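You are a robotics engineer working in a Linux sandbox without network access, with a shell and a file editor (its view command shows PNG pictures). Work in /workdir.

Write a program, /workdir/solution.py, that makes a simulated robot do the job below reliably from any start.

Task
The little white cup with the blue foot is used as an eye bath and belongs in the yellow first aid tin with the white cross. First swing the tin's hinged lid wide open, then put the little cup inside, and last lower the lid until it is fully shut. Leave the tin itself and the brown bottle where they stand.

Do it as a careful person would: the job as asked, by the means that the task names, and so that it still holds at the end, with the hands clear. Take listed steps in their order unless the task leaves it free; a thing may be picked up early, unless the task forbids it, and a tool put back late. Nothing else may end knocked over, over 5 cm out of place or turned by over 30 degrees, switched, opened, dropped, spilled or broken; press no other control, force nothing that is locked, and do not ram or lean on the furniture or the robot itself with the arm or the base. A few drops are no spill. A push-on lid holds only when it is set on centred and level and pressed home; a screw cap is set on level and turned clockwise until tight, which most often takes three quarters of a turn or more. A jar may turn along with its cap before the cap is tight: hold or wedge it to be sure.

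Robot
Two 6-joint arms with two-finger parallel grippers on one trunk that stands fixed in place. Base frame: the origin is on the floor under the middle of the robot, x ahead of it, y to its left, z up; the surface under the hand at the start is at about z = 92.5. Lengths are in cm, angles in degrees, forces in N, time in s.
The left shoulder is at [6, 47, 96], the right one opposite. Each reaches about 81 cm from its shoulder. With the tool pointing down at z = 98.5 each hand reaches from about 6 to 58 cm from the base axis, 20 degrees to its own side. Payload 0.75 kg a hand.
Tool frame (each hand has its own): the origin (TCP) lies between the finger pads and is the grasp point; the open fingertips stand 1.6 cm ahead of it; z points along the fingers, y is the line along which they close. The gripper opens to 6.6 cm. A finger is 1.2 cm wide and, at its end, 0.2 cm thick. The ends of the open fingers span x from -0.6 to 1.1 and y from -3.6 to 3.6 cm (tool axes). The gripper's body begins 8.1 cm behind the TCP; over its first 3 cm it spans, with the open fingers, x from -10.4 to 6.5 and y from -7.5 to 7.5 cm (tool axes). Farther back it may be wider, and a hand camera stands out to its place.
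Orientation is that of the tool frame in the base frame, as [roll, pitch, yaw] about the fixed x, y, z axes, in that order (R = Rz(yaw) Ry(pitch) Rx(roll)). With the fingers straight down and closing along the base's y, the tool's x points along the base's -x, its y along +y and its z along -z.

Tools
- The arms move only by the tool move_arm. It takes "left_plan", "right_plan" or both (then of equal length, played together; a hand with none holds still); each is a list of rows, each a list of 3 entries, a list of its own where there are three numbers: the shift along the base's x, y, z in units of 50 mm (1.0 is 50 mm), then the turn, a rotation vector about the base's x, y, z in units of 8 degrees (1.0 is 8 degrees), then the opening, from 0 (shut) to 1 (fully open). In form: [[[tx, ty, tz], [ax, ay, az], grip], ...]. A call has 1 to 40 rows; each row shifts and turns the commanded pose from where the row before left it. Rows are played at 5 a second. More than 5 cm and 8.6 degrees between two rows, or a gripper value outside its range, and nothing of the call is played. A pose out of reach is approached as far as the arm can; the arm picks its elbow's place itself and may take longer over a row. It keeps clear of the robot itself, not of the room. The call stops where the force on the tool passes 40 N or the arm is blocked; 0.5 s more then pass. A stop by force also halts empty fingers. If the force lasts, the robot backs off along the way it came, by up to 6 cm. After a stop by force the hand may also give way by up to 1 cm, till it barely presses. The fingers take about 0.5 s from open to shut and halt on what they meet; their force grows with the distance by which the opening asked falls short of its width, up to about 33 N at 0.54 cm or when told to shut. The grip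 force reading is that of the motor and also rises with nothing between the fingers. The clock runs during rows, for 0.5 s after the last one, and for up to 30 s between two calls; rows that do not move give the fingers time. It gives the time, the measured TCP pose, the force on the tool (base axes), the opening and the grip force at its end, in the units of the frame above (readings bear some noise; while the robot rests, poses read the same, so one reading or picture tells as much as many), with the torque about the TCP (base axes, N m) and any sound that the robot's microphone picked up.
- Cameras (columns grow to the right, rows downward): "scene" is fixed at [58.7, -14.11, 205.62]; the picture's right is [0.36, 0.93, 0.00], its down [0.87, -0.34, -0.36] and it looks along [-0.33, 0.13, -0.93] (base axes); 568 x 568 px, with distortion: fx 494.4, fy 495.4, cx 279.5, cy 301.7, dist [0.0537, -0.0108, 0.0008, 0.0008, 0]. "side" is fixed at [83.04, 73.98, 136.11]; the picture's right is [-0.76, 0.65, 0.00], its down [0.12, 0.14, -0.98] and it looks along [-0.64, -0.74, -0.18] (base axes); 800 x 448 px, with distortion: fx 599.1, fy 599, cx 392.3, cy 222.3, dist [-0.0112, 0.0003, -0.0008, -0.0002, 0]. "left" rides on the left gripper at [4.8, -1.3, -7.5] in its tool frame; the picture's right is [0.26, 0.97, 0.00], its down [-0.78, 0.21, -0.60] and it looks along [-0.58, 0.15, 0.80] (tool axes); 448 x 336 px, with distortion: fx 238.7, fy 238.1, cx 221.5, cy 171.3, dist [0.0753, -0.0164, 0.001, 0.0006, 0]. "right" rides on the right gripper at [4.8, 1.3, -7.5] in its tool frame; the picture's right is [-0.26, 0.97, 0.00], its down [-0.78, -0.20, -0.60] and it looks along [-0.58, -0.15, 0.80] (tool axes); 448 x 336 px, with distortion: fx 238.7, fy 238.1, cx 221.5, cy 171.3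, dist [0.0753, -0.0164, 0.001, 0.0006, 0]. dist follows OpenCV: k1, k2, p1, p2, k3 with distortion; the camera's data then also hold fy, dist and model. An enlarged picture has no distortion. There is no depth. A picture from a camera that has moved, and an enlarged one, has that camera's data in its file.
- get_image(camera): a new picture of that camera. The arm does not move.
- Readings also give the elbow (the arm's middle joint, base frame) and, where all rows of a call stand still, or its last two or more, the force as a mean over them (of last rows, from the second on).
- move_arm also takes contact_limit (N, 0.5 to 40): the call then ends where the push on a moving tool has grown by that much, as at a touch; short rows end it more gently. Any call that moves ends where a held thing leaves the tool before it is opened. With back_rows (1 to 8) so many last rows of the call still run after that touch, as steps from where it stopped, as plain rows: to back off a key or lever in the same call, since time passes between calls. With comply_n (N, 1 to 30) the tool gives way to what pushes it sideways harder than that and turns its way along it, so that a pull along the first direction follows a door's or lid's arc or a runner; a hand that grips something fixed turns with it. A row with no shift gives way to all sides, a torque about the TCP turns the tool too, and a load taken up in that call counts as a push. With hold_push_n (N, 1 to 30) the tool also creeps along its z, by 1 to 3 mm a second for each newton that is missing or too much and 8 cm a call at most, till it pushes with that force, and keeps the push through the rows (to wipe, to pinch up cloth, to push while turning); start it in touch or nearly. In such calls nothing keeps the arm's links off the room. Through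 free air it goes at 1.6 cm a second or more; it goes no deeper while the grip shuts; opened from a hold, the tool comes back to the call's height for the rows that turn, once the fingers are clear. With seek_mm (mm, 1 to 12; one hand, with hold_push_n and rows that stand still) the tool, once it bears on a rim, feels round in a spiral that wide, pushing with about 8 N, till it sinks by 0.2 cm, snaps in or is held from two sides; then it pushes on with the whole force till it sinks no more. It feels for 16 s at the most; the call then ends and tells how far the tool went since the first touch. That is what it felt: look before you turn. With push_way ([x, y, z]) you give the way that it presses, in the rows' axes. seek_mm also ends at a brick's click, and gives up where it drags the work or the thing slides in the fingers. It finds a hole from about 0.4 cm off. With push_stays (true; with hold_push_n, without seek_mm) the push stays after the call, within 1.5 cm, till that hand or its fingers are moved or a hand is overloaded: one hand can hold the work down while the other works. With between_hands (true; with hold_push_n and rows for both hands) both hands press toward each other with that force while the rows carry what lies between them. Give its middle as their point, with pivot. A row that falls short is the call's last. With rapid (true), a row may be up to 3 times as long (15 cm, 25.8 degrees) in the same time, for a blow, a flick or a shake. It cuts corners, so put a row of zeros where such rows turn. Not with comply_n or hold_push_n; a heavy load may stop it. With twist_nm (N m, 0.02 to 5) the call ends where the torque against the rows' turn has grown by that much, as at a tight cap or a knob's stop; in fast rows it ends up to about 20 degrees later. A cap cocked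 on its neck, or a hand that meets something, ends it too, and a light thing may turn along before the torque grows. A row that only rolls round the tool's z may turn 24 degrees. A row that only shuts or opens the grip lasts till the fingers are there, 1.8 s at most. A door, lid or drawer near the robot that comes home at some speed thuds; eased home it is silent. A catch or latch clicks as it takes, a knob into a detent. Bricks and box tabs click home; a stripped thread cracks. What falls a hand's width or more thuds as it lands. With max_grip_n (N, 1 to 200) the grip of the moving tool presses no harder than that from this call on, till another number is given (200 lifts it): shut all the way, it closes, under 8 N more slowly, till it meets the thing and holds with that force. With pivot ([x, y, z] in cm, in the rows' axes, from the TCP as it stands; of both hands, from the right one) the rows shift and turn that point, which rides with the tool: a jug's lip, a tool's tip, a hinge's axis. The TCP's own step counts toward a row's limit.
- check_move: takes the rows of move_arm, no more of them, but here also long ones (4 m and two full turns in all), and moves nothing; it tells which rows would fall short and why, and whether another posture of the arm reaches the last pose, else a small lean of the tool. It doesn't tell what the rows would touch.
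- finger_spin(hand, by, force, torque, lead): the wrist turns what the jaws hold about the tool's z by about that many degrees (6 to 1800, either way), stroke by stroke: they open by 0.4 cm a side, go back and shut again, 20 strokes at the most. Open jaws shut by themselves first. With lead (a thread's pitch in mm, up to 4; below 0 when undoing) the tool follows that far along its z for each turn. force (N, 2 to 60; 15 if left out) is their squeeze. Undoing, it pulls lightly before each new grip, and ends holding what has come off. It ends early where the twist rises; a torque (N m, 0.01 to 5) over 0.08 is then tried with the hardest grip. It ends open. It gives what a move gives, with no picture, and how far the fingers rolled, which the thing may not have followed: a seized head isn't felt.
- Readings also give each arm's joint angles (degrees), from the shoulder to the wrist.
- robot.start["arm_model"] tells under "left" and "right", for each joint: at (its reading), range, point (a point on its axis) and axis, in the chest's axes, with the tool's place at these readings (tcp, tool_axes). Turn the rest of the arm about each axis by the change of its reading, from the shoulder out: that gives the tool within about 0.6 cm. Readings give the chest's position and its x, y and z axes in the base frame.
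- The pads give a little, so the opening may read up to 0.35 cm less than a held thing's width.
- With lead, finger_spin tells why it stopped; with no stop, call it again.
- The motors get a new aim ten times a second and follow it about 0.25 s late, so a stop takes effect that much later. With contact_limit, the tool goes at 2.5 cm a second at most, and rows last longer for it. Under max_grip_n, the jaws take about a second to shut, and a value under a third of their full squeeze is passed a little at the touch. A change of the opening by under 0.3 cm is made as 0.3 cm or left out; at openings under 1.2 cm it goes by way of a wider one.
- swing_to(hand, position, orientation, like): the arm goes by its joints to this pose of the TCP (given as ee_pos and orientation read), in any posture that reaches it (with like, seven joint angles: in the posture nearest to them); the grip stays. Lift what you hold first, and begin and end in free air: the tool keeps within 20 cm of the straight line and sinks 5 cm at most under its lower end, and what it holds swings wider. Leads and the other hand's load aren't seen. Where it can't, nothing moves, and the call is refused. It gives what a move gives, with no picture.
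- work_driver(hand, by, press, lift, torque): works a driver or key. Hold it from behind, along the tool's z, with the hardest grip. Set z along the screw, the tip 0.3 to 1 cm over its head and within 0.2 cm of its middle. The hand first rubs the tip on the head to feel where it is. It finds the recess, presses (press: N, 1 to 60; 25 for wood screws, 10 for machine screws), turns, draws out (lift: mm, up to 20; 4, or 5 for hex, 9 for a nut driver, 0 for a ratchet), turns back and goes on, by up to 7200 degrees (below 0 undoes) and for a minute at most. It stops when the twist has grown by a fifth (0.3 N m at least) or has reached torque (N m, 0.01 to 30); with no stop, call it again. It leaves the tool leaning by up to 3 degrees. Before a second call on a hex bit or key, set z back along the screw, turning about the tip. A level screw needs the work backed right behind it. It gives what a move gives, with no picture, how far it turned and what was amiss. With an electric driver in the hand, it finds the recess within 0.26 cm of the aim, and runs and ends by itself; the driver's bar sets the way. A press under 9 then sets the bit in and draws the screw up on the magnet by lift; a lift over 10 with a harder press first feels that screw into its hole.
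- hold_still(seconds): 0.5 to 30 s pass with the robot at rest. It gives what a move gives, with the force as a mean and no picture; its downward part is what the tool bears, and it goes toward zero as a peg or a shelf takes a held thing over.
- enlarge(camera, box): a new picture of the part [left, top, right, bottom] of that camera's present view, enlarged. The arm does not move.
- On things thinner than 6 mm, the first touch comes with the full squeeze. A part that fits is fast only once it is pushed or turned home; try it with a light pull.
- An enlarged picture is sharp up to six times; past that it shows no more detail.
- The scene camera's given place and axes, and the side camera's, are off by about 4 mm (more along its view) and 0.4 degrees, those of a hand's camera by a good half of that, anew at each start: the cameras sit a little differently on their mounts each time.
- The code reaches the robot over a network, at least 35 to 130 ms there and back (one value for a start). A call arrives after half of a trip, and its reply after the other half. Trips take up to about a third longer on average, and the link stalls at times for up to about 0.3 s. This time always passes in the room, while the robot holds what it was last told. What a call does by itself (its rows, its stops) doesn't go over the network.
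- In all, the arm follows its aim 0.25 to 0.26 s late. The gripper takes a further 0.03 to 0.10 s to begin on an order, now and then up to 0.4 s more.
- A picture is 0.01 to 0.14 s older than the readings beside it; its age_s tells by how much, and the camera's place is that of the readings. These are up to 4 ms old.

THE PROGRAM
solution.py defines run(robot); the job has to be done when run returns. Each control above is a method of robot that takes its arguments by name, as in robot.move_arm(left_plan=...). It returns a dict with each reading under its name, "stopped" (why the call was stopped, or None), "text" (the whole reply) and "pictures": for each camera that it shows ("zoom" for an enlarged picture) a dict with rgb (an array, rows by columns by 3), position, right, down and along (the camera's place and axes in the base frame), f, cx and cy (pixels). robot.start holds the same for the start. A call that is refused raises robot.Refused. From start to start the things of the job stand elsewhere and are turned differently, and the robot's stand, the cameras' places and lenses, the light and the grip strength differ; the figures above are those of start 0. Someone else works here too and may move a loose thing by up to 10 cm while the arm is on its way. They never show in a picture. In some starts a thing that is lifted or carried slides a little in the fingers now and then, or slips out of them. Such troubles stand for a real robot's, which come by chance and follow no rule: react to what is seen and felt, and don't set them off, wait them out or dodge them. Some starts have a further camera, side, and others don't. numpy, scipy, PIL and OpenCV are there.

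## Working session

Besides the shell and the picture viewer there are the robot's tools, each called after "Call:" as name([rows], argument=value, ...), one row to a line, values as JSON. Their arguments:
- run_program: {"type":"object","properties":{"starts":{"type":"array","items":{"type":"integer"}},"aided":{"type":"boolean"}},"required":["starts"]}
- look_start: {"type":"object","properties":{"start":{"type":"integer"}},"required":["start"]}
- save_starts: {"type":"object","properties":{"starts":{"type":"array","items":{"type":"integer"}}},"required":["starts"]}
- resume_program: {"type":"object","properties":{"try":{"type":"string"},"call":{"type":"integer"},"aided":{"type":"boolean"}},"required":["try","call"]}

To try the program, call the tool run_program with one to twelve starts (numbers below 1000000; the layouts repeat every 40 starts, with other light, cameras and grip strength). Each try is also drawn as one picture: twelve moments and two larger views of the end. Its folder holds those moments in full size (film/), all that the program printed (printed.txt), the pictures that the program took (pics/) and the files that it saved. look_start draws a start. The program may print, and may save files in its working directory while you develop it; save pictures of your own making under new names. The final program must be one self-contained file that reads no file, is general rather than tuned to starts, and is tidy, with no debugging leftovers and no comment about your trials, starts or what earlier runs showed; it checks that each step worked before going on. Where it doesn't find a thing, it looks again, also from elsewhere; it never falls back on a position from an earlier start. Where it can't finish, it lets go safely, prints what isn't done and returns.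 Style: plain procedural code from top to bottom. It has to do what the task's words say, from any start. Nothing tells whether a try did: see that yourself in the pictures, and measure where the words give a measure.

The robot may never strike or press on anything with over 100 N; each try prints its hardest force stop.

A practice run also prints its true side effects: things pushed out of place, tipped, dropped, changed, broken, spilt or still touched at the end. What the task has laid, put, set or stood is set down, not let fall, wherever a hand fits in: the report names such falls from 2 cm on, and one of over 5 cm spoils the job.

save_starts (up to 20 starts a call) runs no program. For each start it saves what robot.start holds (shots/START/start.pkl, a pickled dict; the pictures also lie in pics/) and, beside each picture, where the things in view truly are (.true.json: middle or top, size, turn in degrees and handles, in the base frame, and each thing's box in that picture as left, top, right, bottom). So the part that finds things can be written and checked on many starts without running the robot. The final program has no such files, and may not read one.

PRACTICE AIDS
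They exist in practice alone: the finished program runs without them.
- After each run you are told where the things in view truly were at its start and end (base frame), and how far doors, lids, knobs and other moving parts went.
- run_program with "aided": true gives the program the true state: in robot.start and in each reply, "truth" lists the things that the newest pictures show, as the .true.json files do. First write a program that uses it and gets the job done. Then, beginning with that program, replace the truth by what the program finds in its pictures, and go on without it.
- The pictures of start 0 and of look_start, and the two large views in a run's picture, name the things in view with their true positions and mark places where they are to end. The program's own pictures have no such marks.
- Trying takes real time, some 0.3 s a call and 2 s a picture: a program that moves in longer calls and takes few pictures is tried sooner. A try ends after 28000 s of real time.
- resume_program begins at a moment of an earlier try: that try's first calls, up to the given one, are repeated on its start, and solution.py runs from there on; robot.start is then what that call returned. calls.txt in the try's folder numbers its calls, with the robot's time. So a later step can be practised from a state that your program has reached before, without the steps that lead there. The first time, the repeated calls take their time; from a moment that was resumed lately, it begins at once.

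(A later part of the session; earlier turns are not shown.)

```bash
cd /workdir && ls && wc -l parts/*.py && cat parts/a_head.py parts/b_arm.py
```

```text
build.sh
cal_c.py
cal_f.py
cal_t.py
calib.py
dev.py
dev_tail.py
e1.py
ed.py
exp_pinch.py
exp_tail.py
g.py
lib0.py
mkworlds.py
mont.py
old
p.sh
parts
pics
rp.py
runs
shots
solution.py
start0
summ.py
t1.py
t2.py
t3.py
t4.py
t5.py
t6.py
t7.py
t8.py
t9.py
t_c8.py
t_carry.py
t_de.py
t_feas.py
t_feas2.py
t_find.py
t_fric.py
t_grip.py
t_hand.py
t_map.py
t_map2.py
t_plan.py
t_put.py
t_wood.py
tr.py
v
worlds.pkl
  185 parts/a_head.py
   71 parts/b_arm.py
  135 parts/c_see.py
  262 parts/d_find.py
  319 parts/e_plan.py
  149 parts/f_move.py
  262 parts/g_look.py
  174 parts/h_job.py
 1557 total
"""Open the first aid tin, stand the little cup in it and shut the lid again.

Lengths are in cm and angles in degrees. The tin's frame has its origin under the middle of the tin,
x toward the side with the cross, y along the hinge and z up.
"""
import itertools

import cv2
import numpy as np
from scipy.linalg import block_diag
from scipy.spatial.transform import Rotation

HANDS = ("left", "right")
UP = np.array([0.0, 0.0, 1.0])

# The counter; appliances stand along its back
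COUNTER = 92.5
BACK_OF_COUNTER = 60.0
APPLIANCE_HEIGHT = 19.0
MAP_CORNER, MAP_SIZE = np.array([10.0, -75.0]), (90, 150)

# The arms
SHOULDER = {"left": np.array([6.0, 47.0, 96.0]), "right": np.array([6.0, -47.0, 96.0])}
UPPER_ARM = np.array([5.955, 0.0, 30.0])
FOREARM = 30.0
WRIST_TO_TCP = 19.97
LONGEST_REACH = 60.3
JOINT_LOW = np.array([-150.0, -70.0, 8.0, -165.0, 16.0, -168.0])
JOINT_HIGH = np.array([150.0, 67.0, 165.0, 165.0, 122.0, 168.0])
LEVEL_TOOL = np.array([[0.0, 0.0, 1.0], [0.0, 1.0, 0.0], [-1.0, 0.0, 0.0]])

# The gripper. A finger's cross sections: z, least and greatest x, inner and outer y beyond the gap.
FULL_GAP, PICKING_PLAY, LEAVING_PLAY = 6.6, 2.1, 1.1
FINGER = np.array([[1.6, -0.14, 0.86, 0.0, 0.17],
                   [-2.3, -1.67, 1.62, 0.44, 2.02],
                   [-3.6, -2.2, 2.2, 0.5, 2.55],
                   [-5.0, -2.7, 3.1, 0.5, 2.8],
                   [-7.5, -2.0, 2.2, 0.6, 2.8]])
FINGERTIP = np.array([0.36, 0.0, 1.6])

# The tin, as boxes in its frame, and the bandage rolls that stand in it
BODY = np.array([[-5.5, -12.0, 0.0], [5.5, 12.0, 14.0]])
LID = np.array([[-5.45, -12.2, 14.1], [6.1, 12.2, 16.5]])
HINGE, WALL = np.array([-5.5, 0.0, 14.1]), 0.2
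CROSS_HEIGHT, CROSS_ARM, CROSS_BAR = 7.9, 4.6, 1.65
ROLL_TOPS = np.array([[0.0, -7.0, 7.4], [0.0, 0.0, 7.4], [0.0, 7.0, 7.4]])
ROLL_RADIUS = 2.2
WIDE_OPEN, OPEN_ENOUGH, SHUT_ENOUGH = 98.0, 90.0, 2.0
LIFTING_RADIUS = 9.7

# The cup (bowl, stem, foot) and the bottle (body, shoulder, cap), as radius and height
CUP = [[(2.4, 5.2), (2.07, 3.15), (0.8, 2.05)], [(0.7, 2.1), (0.7, 1.1)], [(0.7, 1.1), (1.96, 0.05)]]
CUP_RADIUS, FOOT_RADIUS, CUP_HEIGHT, BOWL_HEIGHT = 2.4, 2.0, 5.2, 4.35
CUP_BALLS = np.array([[0.0, 0.0, 4.2, 2.4], [1.4, 1.4, 1.8, 0.0], [1.4, -1.4, 1.8, 0.0], [-1.4, 1.4, 1.8, 0.0], [-1.4, -1.4, 1.8, 0.0]])
LYING = 85.6
BOTTLE = [[(3.0, 0.0), (3.0, 11.2)], [(3.0, 11.2), (1.3, 14.8)], [(1.45, 14.8), (1.45, 17.0)]]
BOTTLE_RADIUS, BOTTLE_HEIGHT = 3.0, 17.0

# Costs of plans: from here on the cup is handed over by way of the counter, or a plan is refused
RELAY_COST, TOO_RISKY = 1.5, 25.0
FREE_ROOM = 5.0
ERROR_DOUBT = np.diag([3.5, 3.5, 3.5, 1.2, 1.2, 1.0]) ** 2
MOST_ROUNDS = 14


class Unfinished(Exception):
    """A step could not be done."""


# ---------------------------------------------------------------- geometry

def turn(axis, angle):
    """Rotation matrices about the x, y or z axis, for one angle or an array of them."""
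    angle = np.radians(np.asarray(angle, float))
    k = "xyz".index(axis)
    i, j = (k + 1) % 3, (k + 2) % 3
    matrix = np.zeros(angle.shape + (3, 3))
    matrix[..., k, k] = 1.0
    matrix[..., i, i] = matrix[..., j, j] = np.cos(angle)
    matrix[..., j, i] = np.sin(angle)
    matrix[..., i, j] = -np.sin(angle)
    return matrix


def turn_by(vector):
    return Rotation.from_rotvec(vector, degrees=True).as_matrix()


def turn_between(first, second):
    return Rotation.from_matrix(second @ first.T).as_rotvec(degrees=True)


def aim(heading, pitch, roll):
    """Tool axes for fingers that point along a heading, pitched down and rolled."""
    return turn("z", heading) @ turn("y", pitch) @ turn("x", roll) @ LEVEL_TOOL


def length(vectors):
    return np.sqrt(np.sum(np.square(vectors), axis=-1))


def grid(*axes):
    return np.array(list(itertools.product(*axes)), float)


def box_distance(points, box):
    """Distance from a box, below zero inside it."""
    beyond = np.maximum(box[0] - points, points - box[1])
    return length(np.maximum(beyond, 0.0)) + np.minimum(beyond.max(axis=-1), 0.0)


def from_tin(tin, points):
    """Base coordinates of points in the frame of a tin that stands at (x, y, yaw)."""
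    return np.asarray(points, float) @ turn("z", tin[2]).T + [tin[0], tin[1], COUNTER]


def into_tin(tin, points):
    return (points - np.array([tin[0], tin[1], COUNTER])) @ turn("z", tin[2])


def swung(points, angle):
    """Points of the shut lid (tin frame) when the lid stands open by the angle."""
    x, y, z = np.moveaxis(np.asarray(points, float) - HINGE, -1, 0)
    cos, sin = np.cos(np.radians(angle)), np.sin(np.radians(angle))
    return np.stack(np.broadcast_arrays(x * cos - z * sin, y, x * sin + z * cos), axis=-1) + HINGE


def rounded_box(box, corner, edge):
    """Vertices of a box with rounded upright corners and rounded top and bottom edges."""
    points = []
    for sx, sy, sz in itertools.product((0, 1), repeat=3):
        sign = np.array([sx, sy, sz]) * 2 - 1
        centre = box[[sx, sy, sz], [0, 1, 2]] - sign * [corner, corner, edge]
        for around, rise in np.radians(grid((0, 30, 60, 90), (0, 45, 90))):
            radius = corner - edge * (1 - np.cos(rise))
            points.append(centre + sign * [radius * np.cos(around), radius * np.sin(around), edge * np.sin(rise)])
    return np.array(points)


def turned_shape(profile):
    """Vertices of the solid that a list of (radius, height) sweeps about the z axis."""
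    around = np.radians(np.arange(0, 360, 15))
    return np.vstack([np.c_[r * np.cos(around), r * np.sin(around), np.full(len(around), z)] for r, z in profile])


def between(start, end, count):
    return start + np.linspace(0, 1, count)[:, None] * (end - start)


def finger_shape(side, gap, depths):
    """Corners of a finger's cross sections at these depths (tool frame); side is 1 or -1."""
    sections = [[np.interp(-z, -FINGER[:, 0], column) for column in FINGER.T] for z in depths]
    return np.array([[x, side * (gap / 2 + y), z] for z, x0, x1, y0, y1 in sections for x in (x0, x1) for y in (y0, y1)])


def bowl_grips(pitches):
    """Poses of the TCP in the cup's frame (by slope and pitch) with a finger on either side of the bowl, and its width."""
    axes = aim(0, pitches, 0)[None]
    return BOWL_HEIGHT * UP - axes @ [0.3, 0.0, 0.6], axes, 4.7


def rim_grips(pitches, slopes):
    """The same with the bowl's wall between the fingers, which takes less room; the slope's sign picks the side.

    The flatter the inner finger comes in, the less deep its tip can go without its edge meeting the rim.
    """
    axes = turn("x", -slopes)[:, None] @ aim(0, pitches, 0)
    depths = np.interp(pitches, (40, 75, 105, 130), (0.55, 1.6, 1.6, 0.55))
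    ahead = np.interp(pitches, (40, 70, 105, 130), (0.65, 0.45, -0.5, -0.62))
    points = np.stack(np.broadcast_arrays(ahead, np.sign(slopes)[:, None] * (2.1 - 0.16 * depths), CUP_HEIGHT - depths), axis=-1)
    return points - axes @ FINGERTIP, axes, 0.6


BODY_SHAPE = rounded_box(BODY, 1.0, 0.3)
LID_SHAPE = rounded_box(LID, 0.5, 0.5)
CROSS_SHAPE = [grid([BODY[1, 0]], (-a, a), (CROSS_HEIGHT - b, CROSS_HEIGHT + b))
               for a, b in ((CROSS_ARM, CROSS_BAR), (CROSS_BAR, CROSS_ARM))]
HINGE_SHAPE = grid((-5.4, -4.9), (-11.0, 11.0), [13.5])
MOUTH_SHAPE = grid((-4.9, 4.9), (-11.2, 11.2), [BODY[1, 2]])
ROLL_SHAPE = [turned_shape([(ROLL_RADIUS, 0.0), (ROLL_RADIUS, -7.0)]) + top for top in ROLL_TOPS]
CUP_SHAPE = [turned_shape(profile) for profile in CUP]
BOTTLE_SHAPE = [turned_shape(profile) for profile in BOTTLE]
GRIPS = [bowl_grips(np.arange(35, 146, 5)), rim_grips(np.arange(40, 131, 5), np.array([-13, -8, -3, 3, 8, 13]))]


# ---------------------------------------------------------------- the arm's shape and reach

def pose_of(reading, hand):
    roll, pitch, yaw = reading[hand + "_orientation"]
    return np.array(reading[hand + "_ee_pos"], float), turn("z", yaw) @ turn("y", pitch) @ turn("x", roll)


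def apply(axes, vectors):
    return (axes @ np.asarray(vectors, float)[..., None])[..., 0]


def tool_pose(hand, joints):
    """The TCP's place and axes for joint angles (arrays of them are taken too)."""
    waist, shoulder, elbow, twist, bend, roll = np.moveaxis(joints, -1, 0)
    forearm = turn("z", waist) @ turn("y", shoulder + elbow - 90)
    wrist = SHOULDER[hand] + turn("z", waist) @ turn("y", shoulder) @ UPPER_ARM + FOREARM * forearm[..., 0]
    axes = forearm @ turn("x", twist) @ turn("y", bend) @ turn("x", roll) @ LEVEL_TOOL
    return wrist + WRIST_TO_TCP * axes[..., 2], axes


def joints_for(hand, place, axes):
    """Joint angles for poses of the TCP, and the slack to the arm's limits (below zero: out of reach)."""
    wrist = place - WRIST_TO_TCP * axes[..., 2] - SHOULDER[hand]
    span, upper = length(wrist), length(UPPER_ARM)
    rise = np.degrees(np.arcsin(wrist[..., 2] / span))
    at_shoulder, at_wrist = (np.degrees(np.arccos(np.clip((a * a + span * span - b * b) / (2 * a * span), -1, 1)))
                             for a, b in ((upper, FOREARM), (FOREARM, upper)))
    waist = np.degrees(np.arctan2(wrist[..., 1], wrist[..., 0]))
    shoulder = 90 - rise - at_shoulder - np.degrees(np.arctan2(UPPER_ARM[0], UPPER_ARM[2]))
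    rest = turn("y", rise - at_wrist) @ turn("z", -waist) @ axes @ LEVEL_TOOL.T
    joints = np.stack([waist, shoulder, at_wrist - rise - shoulder + 90,
                       np.degrees(np.arctan2(rest[..., 1, 0], -rest[..., 2, 0])),
                       np.degrees(np.arccos(np.clip(rest[..., 0, 0], -1, 1))),
                       np.degrees(np.arctan2(rest[..., 0, 1], rest[..., 0, 2]))], axis=-1)
    margin = np.minimum(joints - JOINT_LOW, JOINT_HIGH - joints).min(axis=-1)
    return joints, np.minimum(LONGEST_REACH - span, margin / 4)


def hand_balls(hand):
    """Balls (x, y, z, radius in the tool frame) that cover the rail, both cameras and the wrist."""
    side = -1 if hand == "left" else 1
    return np.vstack([grid((-1.5, 1.5), np.linspace(-7.1, 7.1, 9), [-8.0], [0.7]), grid((-1.5, 1.5), (-7.1, 7.1), [-9.8], [0.7]),
                      grid((-2.8, 2.8), (-2.5, 0.0, 2.5), [-9.9], [0.8]),
                      grid([-9.3], (-1.1, 1.1), [-11.2], [1.8]), grid([-7.2], (-1.1, 1.1), [-12.2], [1.8]),
                      [[5.4, 1.4 * side, -8.1, 1.3], [3.3, 0.8 * side, -8.6, 0.6], [-5.0, 0.0, -12.5, 1.6],
                       [-1.0, 0.0, -11.3, 3.0], [0.0, 0.0, -15.0, 3.3], [0.0, 0.0, -19.5, 3.5]]])


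def finger_balls(gap, *pushers):
    """Small balls along the fingers' edges; the ends of the fingers on the pushers' sides are left out."""
    depths = np.array([1.6, 0.3, -1.0, -1.9, -2.8, -3.6, -4.3, -5.0, -6.2])
    points = np.vstack([finger_shape(side, gap, depths[2:] if side in pushers else depths) for side in (1, -1)])
    return np.c_[points, np.full(len(points), 0.1)]


def placed(balls, place, axes):
    """Balls of the tool frame in the base frame, for poses of the TCP."""
    centres = place[..., None, :] + balls[:, :3] @ np.swapaxes(axes, -1, -2)
    return np.concatenate([centres, np.broadcast_to(balls[:, 3:], centres.shape[:-1] + (1,))], axis=-1)


def arm_balls(hand, place, axes):
    """Balls that cover the forearm and the hand without its fingers."""
    joints, _ = joints_for(hand, place, axes)
    forearm = (turn("z", joints[..., 0]) @ turn("y", joints[..., 1] + joints[..., 2] - 90))[..., 0]
    back = np.array([[4.0], [8.0], [13.0], [19.0], [25.0], [30.0]])
    centres = (place - WRIST_TO_TCP * axes[..., 2])[..., None, :] - back * forearm[..., None, :]
    balls = np.concatenate([centres, np.full(centres.shape[:-1] + (1,), 3.3)], axis=-1)
    return np.concatenate([placed(hand_balls(hand), place, axes), balls], axis=-2)
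```

```bash
cd /workdir && cat parts/c_see.py parts/d_find.py
```

```text
# ---------------------------------------------------------------- pictures

def pixels(view, points):
    """Where points show in a view, and how far ahead of the camera they lie."""
    seen = (points - view["place"]) @ view["axes"].T
    return seen[..., :2] / np.maximum(seen[..., 2:], 0.05) * view["focal"] + view["centre"], seen[..., 2]


def rays(view, spots):
    flat = (np.asarray(spots, float) - view["centre"]) / view["focal"]
    return np.concatenate([flat, np.ones(flat.shape[:-1] + (1,))], axis=-1) @ view["axes"]


def sample(image, spots, outside=0.0):
    """An image's values at an array of pixel positions."""
    flat = spots.reshape(-1, 2)
    padded = np.zeros((-(-len(flat) // 1024) * 1024 or 1024, 2), np.float32)
    padded[:len(flat)] = np.clip(flat, -9999, 9999)
    values = cv2.remap(image, padded.reshape(-1, 1024, 2), None, cv2.INTER_LINEAR, borderValue=outside)
    return values.ravel()[:len(flat)].reshape(spots.shape[:-1])


def hull(view, part):
    """Numbers of the vertices that outline a convex part in a view, and all its vertices' pixels."""
    spots, depth = pixels(view, part)
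    ahead = np.flatnonzero(depth > 1.0)
    if len(ahead) < 3:
        return ahead[:0], spots
    return ahead[cv2.convexHull(spots[ahead].astype(np.float32), returnPoints=False).ravel()], spots


def silhouette(view, parts, grow=0):
    """Mask of what convex parts cover in a view, widened by some pixels."""
    mask = np.zeros(view["light"].shape, np.uint8)
    for part in parts:
        corners, spots = hull(view, part)
        if len(corners):
            cv2.fillConvexPoly(mask, np.round(spots[corners] * 8).astype(np.int32), 1, shift=3)
    if grow:
        mask = cv2.dilate(mask, cv2.getStructuringElement(cv2.MORPH_ELLIPSE, (2 * grow + 1, 2 * grow + 1)))
    return mask.astype(np.float32)


def make_view(picture):
    """A picture freed of distortion, with its camera and the colour measures that tell things apart."""
    focal = np.array([picture["f"], picture.get("fy", picture["f"])])
    centre = np.array([picture["cx"], picture["cy"]])
    rgb = np.asarray(picture["rgb"], np.float32)
    shown = np.ones(rgb.shape[:2], np.float32)
    if picture.get("dist") is not None:
        lens = np.array([[focal[0], 0, centre[0]], [0, focal[1], centre[1]], [0, 0, 1]])
        rgb, shown = (cv2.undistort(image, lens, np.asarray(picture["dist"], float)) for image in (rgb, shown))
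    red, green, blue = cv2.split(rgb)
    bleached, pale = np.maximum(green - blue - 1.5 * (red - green), 0), np.minimum(blue / (red + 12), 0.9)
    return {"place": np.array(picture["position"], float), "focal": focal, "centre": centre, "doubt": 0.1,
            "axes": np.array([picture["right"], picture["down"], picture["along"]], float),
            "light": np.log(rgb.max(axis=2) + 12),
            "yellow": np.clip((green - blue + bleached) / (red + 12), 0.15, 0.75),
            "pale": pale, "white": pale + 0.3 * np.log(blue + 12),
            "blue": (blue - red) / (blue + red + 24),
            "warm": (red - blue) / (red + 12),
            "hidden": (shown < 0.99).astype(np.float32)}


def outline(view, parts):
    """Samples along the outline of a union of convex parts.

    Gives for each the numbers of the two vertices it lies between, its share of the way and its outward normal.
    """
    covered = silhouette(view, parts)
    found, first = [], 0
    for part in parts:
        corners, spots = hull(view, part)
        if len(corners) >= 3:
            start, end = corners, np.roll(corners, -1)
            edges = spots[end] - spots[start]
            way = np.r_[0, np.cumsum(length(edges))]
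            at = np.arange(1.0, way[-1], 4.0)
            k = np.searchsorted(way, at) - 1
            share = (at - way[k]) / (way[k + 1] - way[k])
            normal = np.c_[edges[k, 1], -edges[k, 0]] / length(edges[k])[:, None]
            free = sample(covered, spots[start[k]] + share[:, None] * edges[k] + 3 * normal, 1.0) < 0.5
            found.append(np.c_[first + start[k], first + end[k], share, normal][free])
        first += len(part)
    found = np.vstack(found) if found else np.zeros((0, 5))
    return found[:, 0].astype(int), found[:, 1].astype(int), found[:, 2:3], found[:, 3:]


def edge_offsets(measure, hidden, spots, normals, span):
    """How far along each normal the measure steps down, how sharply, and whether the spot can be seen."""
    steps = np.arange(-span - 3, span + 4)
    line = spots[:, None] + steps[:, None] * normals[:, None]
    values, covered = sample(measure, line), sample(hidden, line, 1.0) > 0.01
    n = 2 * span + 1
    drop = sum(w * (values[:, 3 - k:3 - k + n] - values[:, 3 + k:3 + k + n]) for k, w in ((1, 0.4), (2, 0.4), (3, 0.2)))
    drop[covered[:, :n] | covered[:, 6:]] = 0.0
    best = np.argmax(drop * np.exp(-0.5 * (steps[3:-3] / span) ** 2), axis=1).clip(1, n - 2)
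    before, peak, after = (drop[np.arange(len(spots)), best + k] for k in (-1, 0, 1))
    between = np.clip(0.5 * (after - before) / np.maximum(2 * peak - before - after, 1e-3), -1, 1)
    return best - span + between, peak, ~(covered[:, span] | covered[:, span + 6])


def fit_outlines(view, model, guess, doubt, spans):
    """Fit a model's outlines to a view, with a guess of its numbers and the doubt in each (or their covariance).

    model(numbers) gives layers: (convex parts, a measure that is higher on them than around them, what hides them).
    The search narrows through the spans (pixels). Gives the numbers, the share of the visible outline that
    lies on an edge, the count of those samples and the numbers' covariance.
    """
    root = np.linalg.cholesky(doubt) if np.ndim(doubt) == 2 else np.diag(doubt)
    numbers, away = np.array(guess, float), np.zeros(len(guess))
    for span in spans:
        layers = model(numbers)
        nudged = [model(numbers + 0.001 * step) for step in root.T]
        slopes, offsets, sharpness, visible = [], [], [], []
        for k, (parts, measure, hidden) in enumerate(layers):
            start, end, share, normals = outline(view, parts)
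            corners = [pixels(view, np.vstack(other[k][0]))[0] for other in [layers] + nudged]
            spots, *moved = [c[start] * (1 - share) + c[end] * share for c in corners]
            slopes.append(np.stack([np.sum((m - spots) * normals, axis=1) / 0.001 for m in moved], axis=1))
            for values, found in zip((offsets, sharpness, visible), edge_offsets(measure, hidden, spots, normals, span)):
                values.append(found)
        slopes, offsets, sharpness, visible = (np.concatenate(v) for v in (slopes, offsets, sharpness, visible))
        trust = visible * np.clip((sharpness - 0.05) / 0.15, 0, 1)
        step = np.zeros(len(guess))
        for scale in (1.0, 0.5, 0.25, 0.2):
            noise = max(scale * span, 0.8)
            weight = trust / (1 + ((offsets - slopes @ step) / noise) ** 2) ** 2 / (6 * noise ** 2)
            knowledge = slopes.T @ (slopes * weight[:, None]) + np.eye(len(guess))
            step = np.linalg.solve(knowledge, slopes.T @ (weight * offsets) - away)
        numbers, away = numbers + root @ step, away + step
    count = np.sum((trust > 0.3) & (np.abs(offsets - slopes @ step) < 1.5))
    return numbers, count / max(visible.sum(), 1), count, root @ np.linalg.inv(knowledge) @ root.T


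# ---------------------------------------------------------------- finding things

def hide_robot(view, reading, own=None):
    """Mark what the arms cover in a view; own names the hand that carries the camera."""
    for hand in HANDS:
        place, axes = pose_of(reading, hand)
        gap = reading[hand + "_gripper_width"]
        fingers = [finger_shape(side, gap, depths) @ axes.T + place
                   for side in (1, -1) for depths in ((1.6, -2.3), (-2.3, -4.5, -7.2))]
        scale = view["focal"][0] / max(length(place - view["place"]), 1.0)
        mask = silhouette(view, fingers, 5 if hand == own else int(min(1.2 * scale, 30)) + 1)
        if hand != own:
            balls = arm_balls(hand, place, axes)
            for spot, depth, radius in zip(*pixels(view, balls[:, :3]), balls[:, 3]):
                if depth > 10:
                    cv2.circle(mask, spot.astype(int).tolist(), int((radius + 1.2) * view["focal"][0] / depth), 1.0, -1)
        view["hidden"] = np.maximum(view["hidden"], mask)


def search_spans(view, point, reach):
    """Narrowing spans in pixels for a thing at a point that may be off by reach cm."""
    widest = np.clip(reach * view["focal"][0] / length(point - view["place"]), 6, 45)
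    return [int(span) for span in np.geomspace(widest, 3, 6)] + [3]


def counter_spots(step):
    return grid(np.arange(22, 76, step), np.arange(-50, 45, step), [COUNTER])


def spots_near(thing, radius):
    offsets = grid(*2 * [np.arange(-radius, radius, 0.5)])
    return np.c_[thing[:2] + offsets, np.full(len(offsets), COUNTER)][length(offsets) < radius]


def best_spots(spots, scores, least, count):
    """The best-scoring spots that lie apart from each other, with their scores."""
    chosen = []
    while len(chosen) < count and scores.max() > least:
        chosen.append((spots[scores.argmax()], scores.max()))
        scores = np.where(length(spots - chosen[-1][0]) < 5, -np.inf, scores)
    return chosen


def ring(radius, count):
    around = np.linspace(0, 2 * np.pi, count, endpoint=False)
    return radius * np.c_[np.cos(around), np.sin(around)]


def shown_share(view, spots):
    return 1 - sample(view["hidden"], spots, 1.0).mean(axis=-1)


def shown_values(view, measure, spots):
    """A measure at pixel positions, with the mean of the visible ones in place of the hidden ones."""
    shown = sample(view["hidden"], spots, 1.0) < 0.01
    values = sample(view[measure], spots)
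    mean = (values * shown).sum(axis=-1, keepdims=True) / np.maximum(shown.sum(axis=-1, keepdims=True), 1)
    return np.where(shown, values, mean)


def in_and_around(view, parts):
    """Masks of what shows of convex parts, and of a band around them."""
    shown, inside = view["hidden"] == 0, silhouette(view, parts) > 0
    band = silhouette(view, parts, int(0.2 * np.sqrt(inside.sum())) + 3) > 0
    return inside & shown, band & shown & ~inside


def is_wood(view):
    return (view["yellow"] > 0.17) & (view["yellow"] < 0.4) & (view["pale"] > 0.2) & (view["pale"] < 0.55)


def bottle_parts(bottle):
    return [part + [bottle[0], bottle[1], COUNTER] for part in BOTTLE_SHAPE]


def tin_parts(tin, lid):
    hinge = np.vstack([HINGE_SHAPE, swung(HINGE_SHAPE + 1.2 * UP, lid)])
    return [from_tin(tin, part) for part in (BODY_SHAPE, swung(LID_SHAPE, lid), hinge)]


def tin_corners(room):
    return from_tin(room["tin"], np.vstack([grid(*BODY.T), swung(grid(*LID.T), room["lid"])[4:]]))


def as_read(parts, error, place):
    """Where parts seem to be for a camera whose reading is off by the error: a turn about the place, and a shift."""
    spin = turn_by(error[:3])
    return [(part + error[3:6] - place) @ spin + place for part in parts]


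def yellow_patches(view):
    """The (x, y) of the largest yellow patches that could be the tin."""
    mask = cv2.morphologyEx(((view["yellow"] > 0.4) & (view["hidden"] == 0)).astype(np.uint8),
                            cv2.MORPH_OPEN, np.ones((3, 3), np.uint8))
    _, _, stats, centres = cv2.connectedComponentsWithStats(mask)
    for k in 1 + np.argsort(-stats[1:, cv2.CC_STAT_AREA])[:3]:
        ray = rays(view, centres[k])
        distance = (COUNTER + 12 - view["place"][2]) / min(ray[2], -1e-3)
        middle = view["place"] + distance * ray
        area = stats[k, cv2.CC_STAT_AREA] * (distance / view["focal"][0]) ** 2
        if 15 < middle[0] < 85 and abs(middle[1]) < 55 and 60 < area < 1200:
            yield middle[:2]


def find_tin(view, tin, lids):
    """The tin as (x, y, yaw, lid angle), or None, begun from these lid angles. One that was seen before keeps its front."""
    def model(numbers):
        parts = as_read(tin_parts(numbers[:3], numbers[3]), np.r_[numbers[4:], 0, 0, 0], view["place"])
        return [(parts, view["yellow"], view["hidden"])]

    yaws = np.arange(0, 360, 30) if tin is None else tin[2] + np.array([-25, 0, 25])
    guesses = [] if tin is None else [(tin, 2.5)]
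    guesses += [(np.r_[middle, yaw], 6.0) for middle in yellow_patches(view) for yaw in yaws]
    fits = [fit_outlines(view, model, np.r_[guess, lid, 0, 0, 0], [5, 5, 25, 8 if len(lids) > 1 else 0.01] + 3 * [view["doubt"]],
                         search_spans(view, np.r_[guess[:2], COUNTER + 12], reach)) for guess, reach in guesses for lid in lids]
    numbers, share, count, _ = max(fits, key=lambda fit: fit[1] ** 2 * fit[2], default=(None, 0, 0, None))
    SHOW(view, model, numbers, share, count, _, "find")
    return np.r_[numbers[:3], np.clip(numbers[3], 0, 100)] if share > 0.45 and count > 30 else None


def cross_side(view, tin, bottle):
    """1 if the view shows that the cross is on the tin's +x side, -1 if on the other, 0 if it doesn't tell."""
    camera = into_tin(tin, view["place"])
    side = np.sign(camera[0])
    face = grid([BODY[1, 0]], np.arange(-9.0, 9.1, 0.5), np.arange(1.5, 13.0, 0.5))
    lean = (abs(camera[0]) - face[:, 0]) / np.maximum(camera[2] - face[:, 2], 1.0)
    face = face[lean * (BODY[1, 2] - face[:, 2]) > LID[1, 0] - BODY[1, 0] + 0.1]
    if not len(face):
        return 0
    across, along = np.abs(face[:, 1]), np.abs(face[:, 2] - CROSS_HEIGHT)
    inset = np.maximum(np.minimum(across, along) - CROSS_BAR, np.maximum(across, along) - CROSS_ARM)
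    spots = pixels(view, from_tin(tin, face * [side, 1, 1]))[0]
    hidden = view["hidden"] if bottle is None else np.maximum(view["hidden"], silhouette(view, bottle_parts(bottle), 4))
    shown = sample(hidden, spots, 1.0) < 0.01
    on, off = shown & (inset < -0.5), shown & (inset > 1.0)
    if min(on.sum(), off.sum()) < 30 or np.linalg.eigvalsh(np.cov(spots[on].T))[0] < 2.0:
        return 0
    yellow, light = sample(view["yellow"], spots), sample(view["light"], spots)
    if np.mean(yellow[off] > 0.45) < 0.6:
        return 0
    if np.mean(yellow[on] > 0.45) > 0.9:
        return -int(side)
    white = (yellow[on] < 0.3) & (light[on] > np.median(light[off]) - 0.3)
    return int(side) if white.mean() > 0.5 else 0


def find_bottle(view):
    """The bottle's (x, y), by its dark shoulder and cap; the counter shows through its body."""
    spots = counter_spots(0.8)
    (shoulder, depth), (cap, _) = pixels(view, spots + 12.0 * UP), pixels(view, spots + 16.5 * UP)
    scale = (view["focal"][0] / np.maximum(depth, 5.0))[:, None, None]
    inner = np.concatenate([shoulder[:, None] + scale * ring(2.2, 10), cap[:, None] + scale * ring(0.9, 5)], axis=1)
    outer = shoulder[:, None] + scale * ring(4.3, 16)
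    scores = np.percentile(shown_values(view, "light", outer), 35, axis=1) - shown_values(view, "light", inner).mean(axis=1)
    on_wood = sample(is_wood(view).astype(np.float32), outer).mean(axis=1) > 0.25
    scores[~on_wood | (shown_share(view, inner) < 0.5) | (depth < 5)] = 0
    best = (0.45, None)
    for spot, _ in best_spots(spots, scores, 0.3, 8):
        bottle, share, _, _ = fit_outlines(view, lambda xy: [(bottle_parts(xy)[1:], -0.4 * view["light"], view["hidden"])],
                                           spot[:2], [1.5, 1.5], search_spans(view, spot, 1.5))
        inside, around = in_and_around(view, bottle_parts(bottle)[1:])
        if inside.sum() > 40 and around.any():
            darker = np.median(view["light"][around]) - np.percentile(view["light"][inside], 70)
            merit = min(darker, 0.6) * is_wood(view)[around].mean() + 0.4 * share
            if merit > best[0]:
                best = (merit, bottle)
    return best[1]


def cup_frame(cup):
    """The foot's middle and the axes of a cup at (x, y, heading, lean); lean is 0 when it stands.

    x and y are those of the bowl's middle, and a lying cup's mouth points along the heading.
    """
    axes = turn("z", cup[2]) @ turn("y", cup[3])
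    lowest = min((part @ axes[2]).min() for part in CUP_SHAPE)
    return np.r_[cup[:2] - BOWL_HEIGHT * axes[:2, 2], COUNTER - lowest], axes


def bowl_middle(cup):
    foot, axes = cup_frame(cup)
    return foot + BOWL_HEIGHT * axes[:, 2]


def cup_parts(foot, axes):
    return [part @ axes.T + foot for part in CUP_SHAPE]


def cup_layers(view, parts):
    """The white bowl, and the blue foot as far as it shows beside the bowl and the stem."""
    return [(parts[:1], view["white"], view["hidden"]),
            (parts[2:], view["blue"], np.maximum(view["hidden"], silhouette(view, parts[:2], 2)))]


def cup_likeness(view, parts):
    """How well the colours in and around these parts suit a white bowl with a blue foot."""
    inside, around = in_and_around(view, parts)
    bowl = inside & (silhouette(view, parts[:1]) > 0)
    if bowl.sum() < 20 or not around.any():
        return 0.0
    pale = np.clip((view["pale"] - np.percentile(view["pale"][around], 30)) / 0.3, 0, 1)
    blue = view["blue"] > 0.12
    overlap = pale[inside].sum() / (inside.sum() + pale[around].sum())
    colour = (np.sum(blue & inside & ~bowl) - 2 * np.sum(blue & (bowl | around))) / bowl.sum()
    return (overlap + colour) * min(1.0, 0.4 + is_wood(view)[around].mean())


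def find_cup(view, spots):
    """The cup as (x, y, heading, lean): a pale, bright disc of its size on the wood at one of these spots."""
    centre, depth = pixels(view, spots + 3.3 * UP)
    scale = (view["focal"][0] / np.maximum(depth, 5.0))[:, None, None]
    inner = centre[:, None] + scale * np.vstack([ring(0.7, 4), ring(1.6, 8)])
    rim, outer = (centre[:, None] + scale * ring(radius, 16) for radius in (2.0, 3.8))
    around = shown_values(view, "pale", outer)
    scores = shown_values(view, "pale", inner).mean(axis=1) - np.percentile(around, (50, 75), axis=1).mean(axis=0)
    bright = shown_values(view, "light", rim).max(axis=1) > np.median(shown_values(view, "light", outer), axis=1) - 0.45
    scores[~bright | (np.percentile(around, 25, axis=1) > 0.55) | (depth < 5)
           | (shown_share(view, inner) < 0.6) | (shown_share(view, outer) < 0.4)] = 0
    best = (0.6, None)
    for spot, _ in best_spots(spots, scores, 0.17, 3):
        for heading, lean in [(0, 0)] + [(heading, LYING) for heading in range(0, 360, 45)]:
            def model(n):
                return [(cup_parts(*cup_frame(np.r_[n, lean])), view["pale"], view["hidden"])]
            cup, share, _, _ = fit_outlines(view, model, [spot[0], spot[1], heading], [1.5, 1.5, 25],
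                                            search_spans(view, spot, 1.5)[::2])
            cup = np.r_[cup, lean]
            merit = cup_likeness(view, cup_parts(*cup_frame(cup))) + (0.0 if lean else 0.08)
            if share > 0.3 and merit > best[0]:
                best = (merit, cup)
    return best[1]


def shows_cup_inside(view, tin, lid):
    """Whether a patch of the cup's white or blue shows through the open tin's mouth."""
    mouth = silhouette(view, [from_tin(tin, MOUTH_SHAPE)]) > 0
    shown = mouth & (view["hidden"] == 0) & (silhouette(view, tin_parts(tin, lid)[1:2], 3) == 0)
    scale = view["focal"][0] / length(from_tin(tin, ROLL_TOPS[1]) - view["place"])
    patch = cv2.blur((shown & (view["pale"] > 0.72)).astype(np.float32), (int(3 * scale),) * 2)
    DBG.append(("inside", patch.max()))
    return patch.max() > 0.6


def counter_maps(view, things):
    """The distance of each cell (1 cm, from MAP_CORNER) from the clutter at the back, and spots with bare wood around."""
    x, y = np.indices(MAP_SIZE) + MAP_CORNER[:, None, None]
    spots = pixels(view, np.stack([x, y, np.full(MAP_SIZE, COUNTER)], axis=-1))[0]
    covered = sample(silhouette(view, things, 4), spots) > 0.5
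    wood = sample(view["hidden"], spots, 1.0) < 0.01
    beside = wood & ~covered & (sample(silhouette(view, things, 16), spots) > 0.5)
    warm = sample(cv2.blur(view["warm"], (3, 3)), spots)
    wood &= warm > np.median(warm[beside]) - 0.1
    # A wall shelf may hide the back of the counter from a camera that looks down from over there.
    wood &= (x < BACK_OF_COUNTER) | (x + view["place"][0] < 2 * BACK_OF_COUNTER + 10)
    bare = cv2.morphologyEx((wood | covered).astype(np.uint8), cv2.MORPH_CLOSE, np.ones((3, 3), np.uint8))
    bare = cv2.morphologyEx(bare, cv2.MORPH_OPEN, np.ones((9, 9), np.uint8))
    clutter = (bare == 0) & (x >= BACK_OF_COUNTER) & (y <= y[bare > 0].max(initial=0.0))
    apart, inside, from_edge, from_things = (cv2.distanceTransform(mask.astype(np.uint8), cv2.DIST_L2, 5)
                                             for mask in (~clutter, clutter, bare, ~covered))
    free = (from_edge > 5) & (from_things > 3) & (x % 3 == 0) & (y % 4 == 0) & (x < BACK_OF_COUNTER) & (np.abs(y) < 35)
    return apart - inside, np.c_[x[free], y[free]]
```

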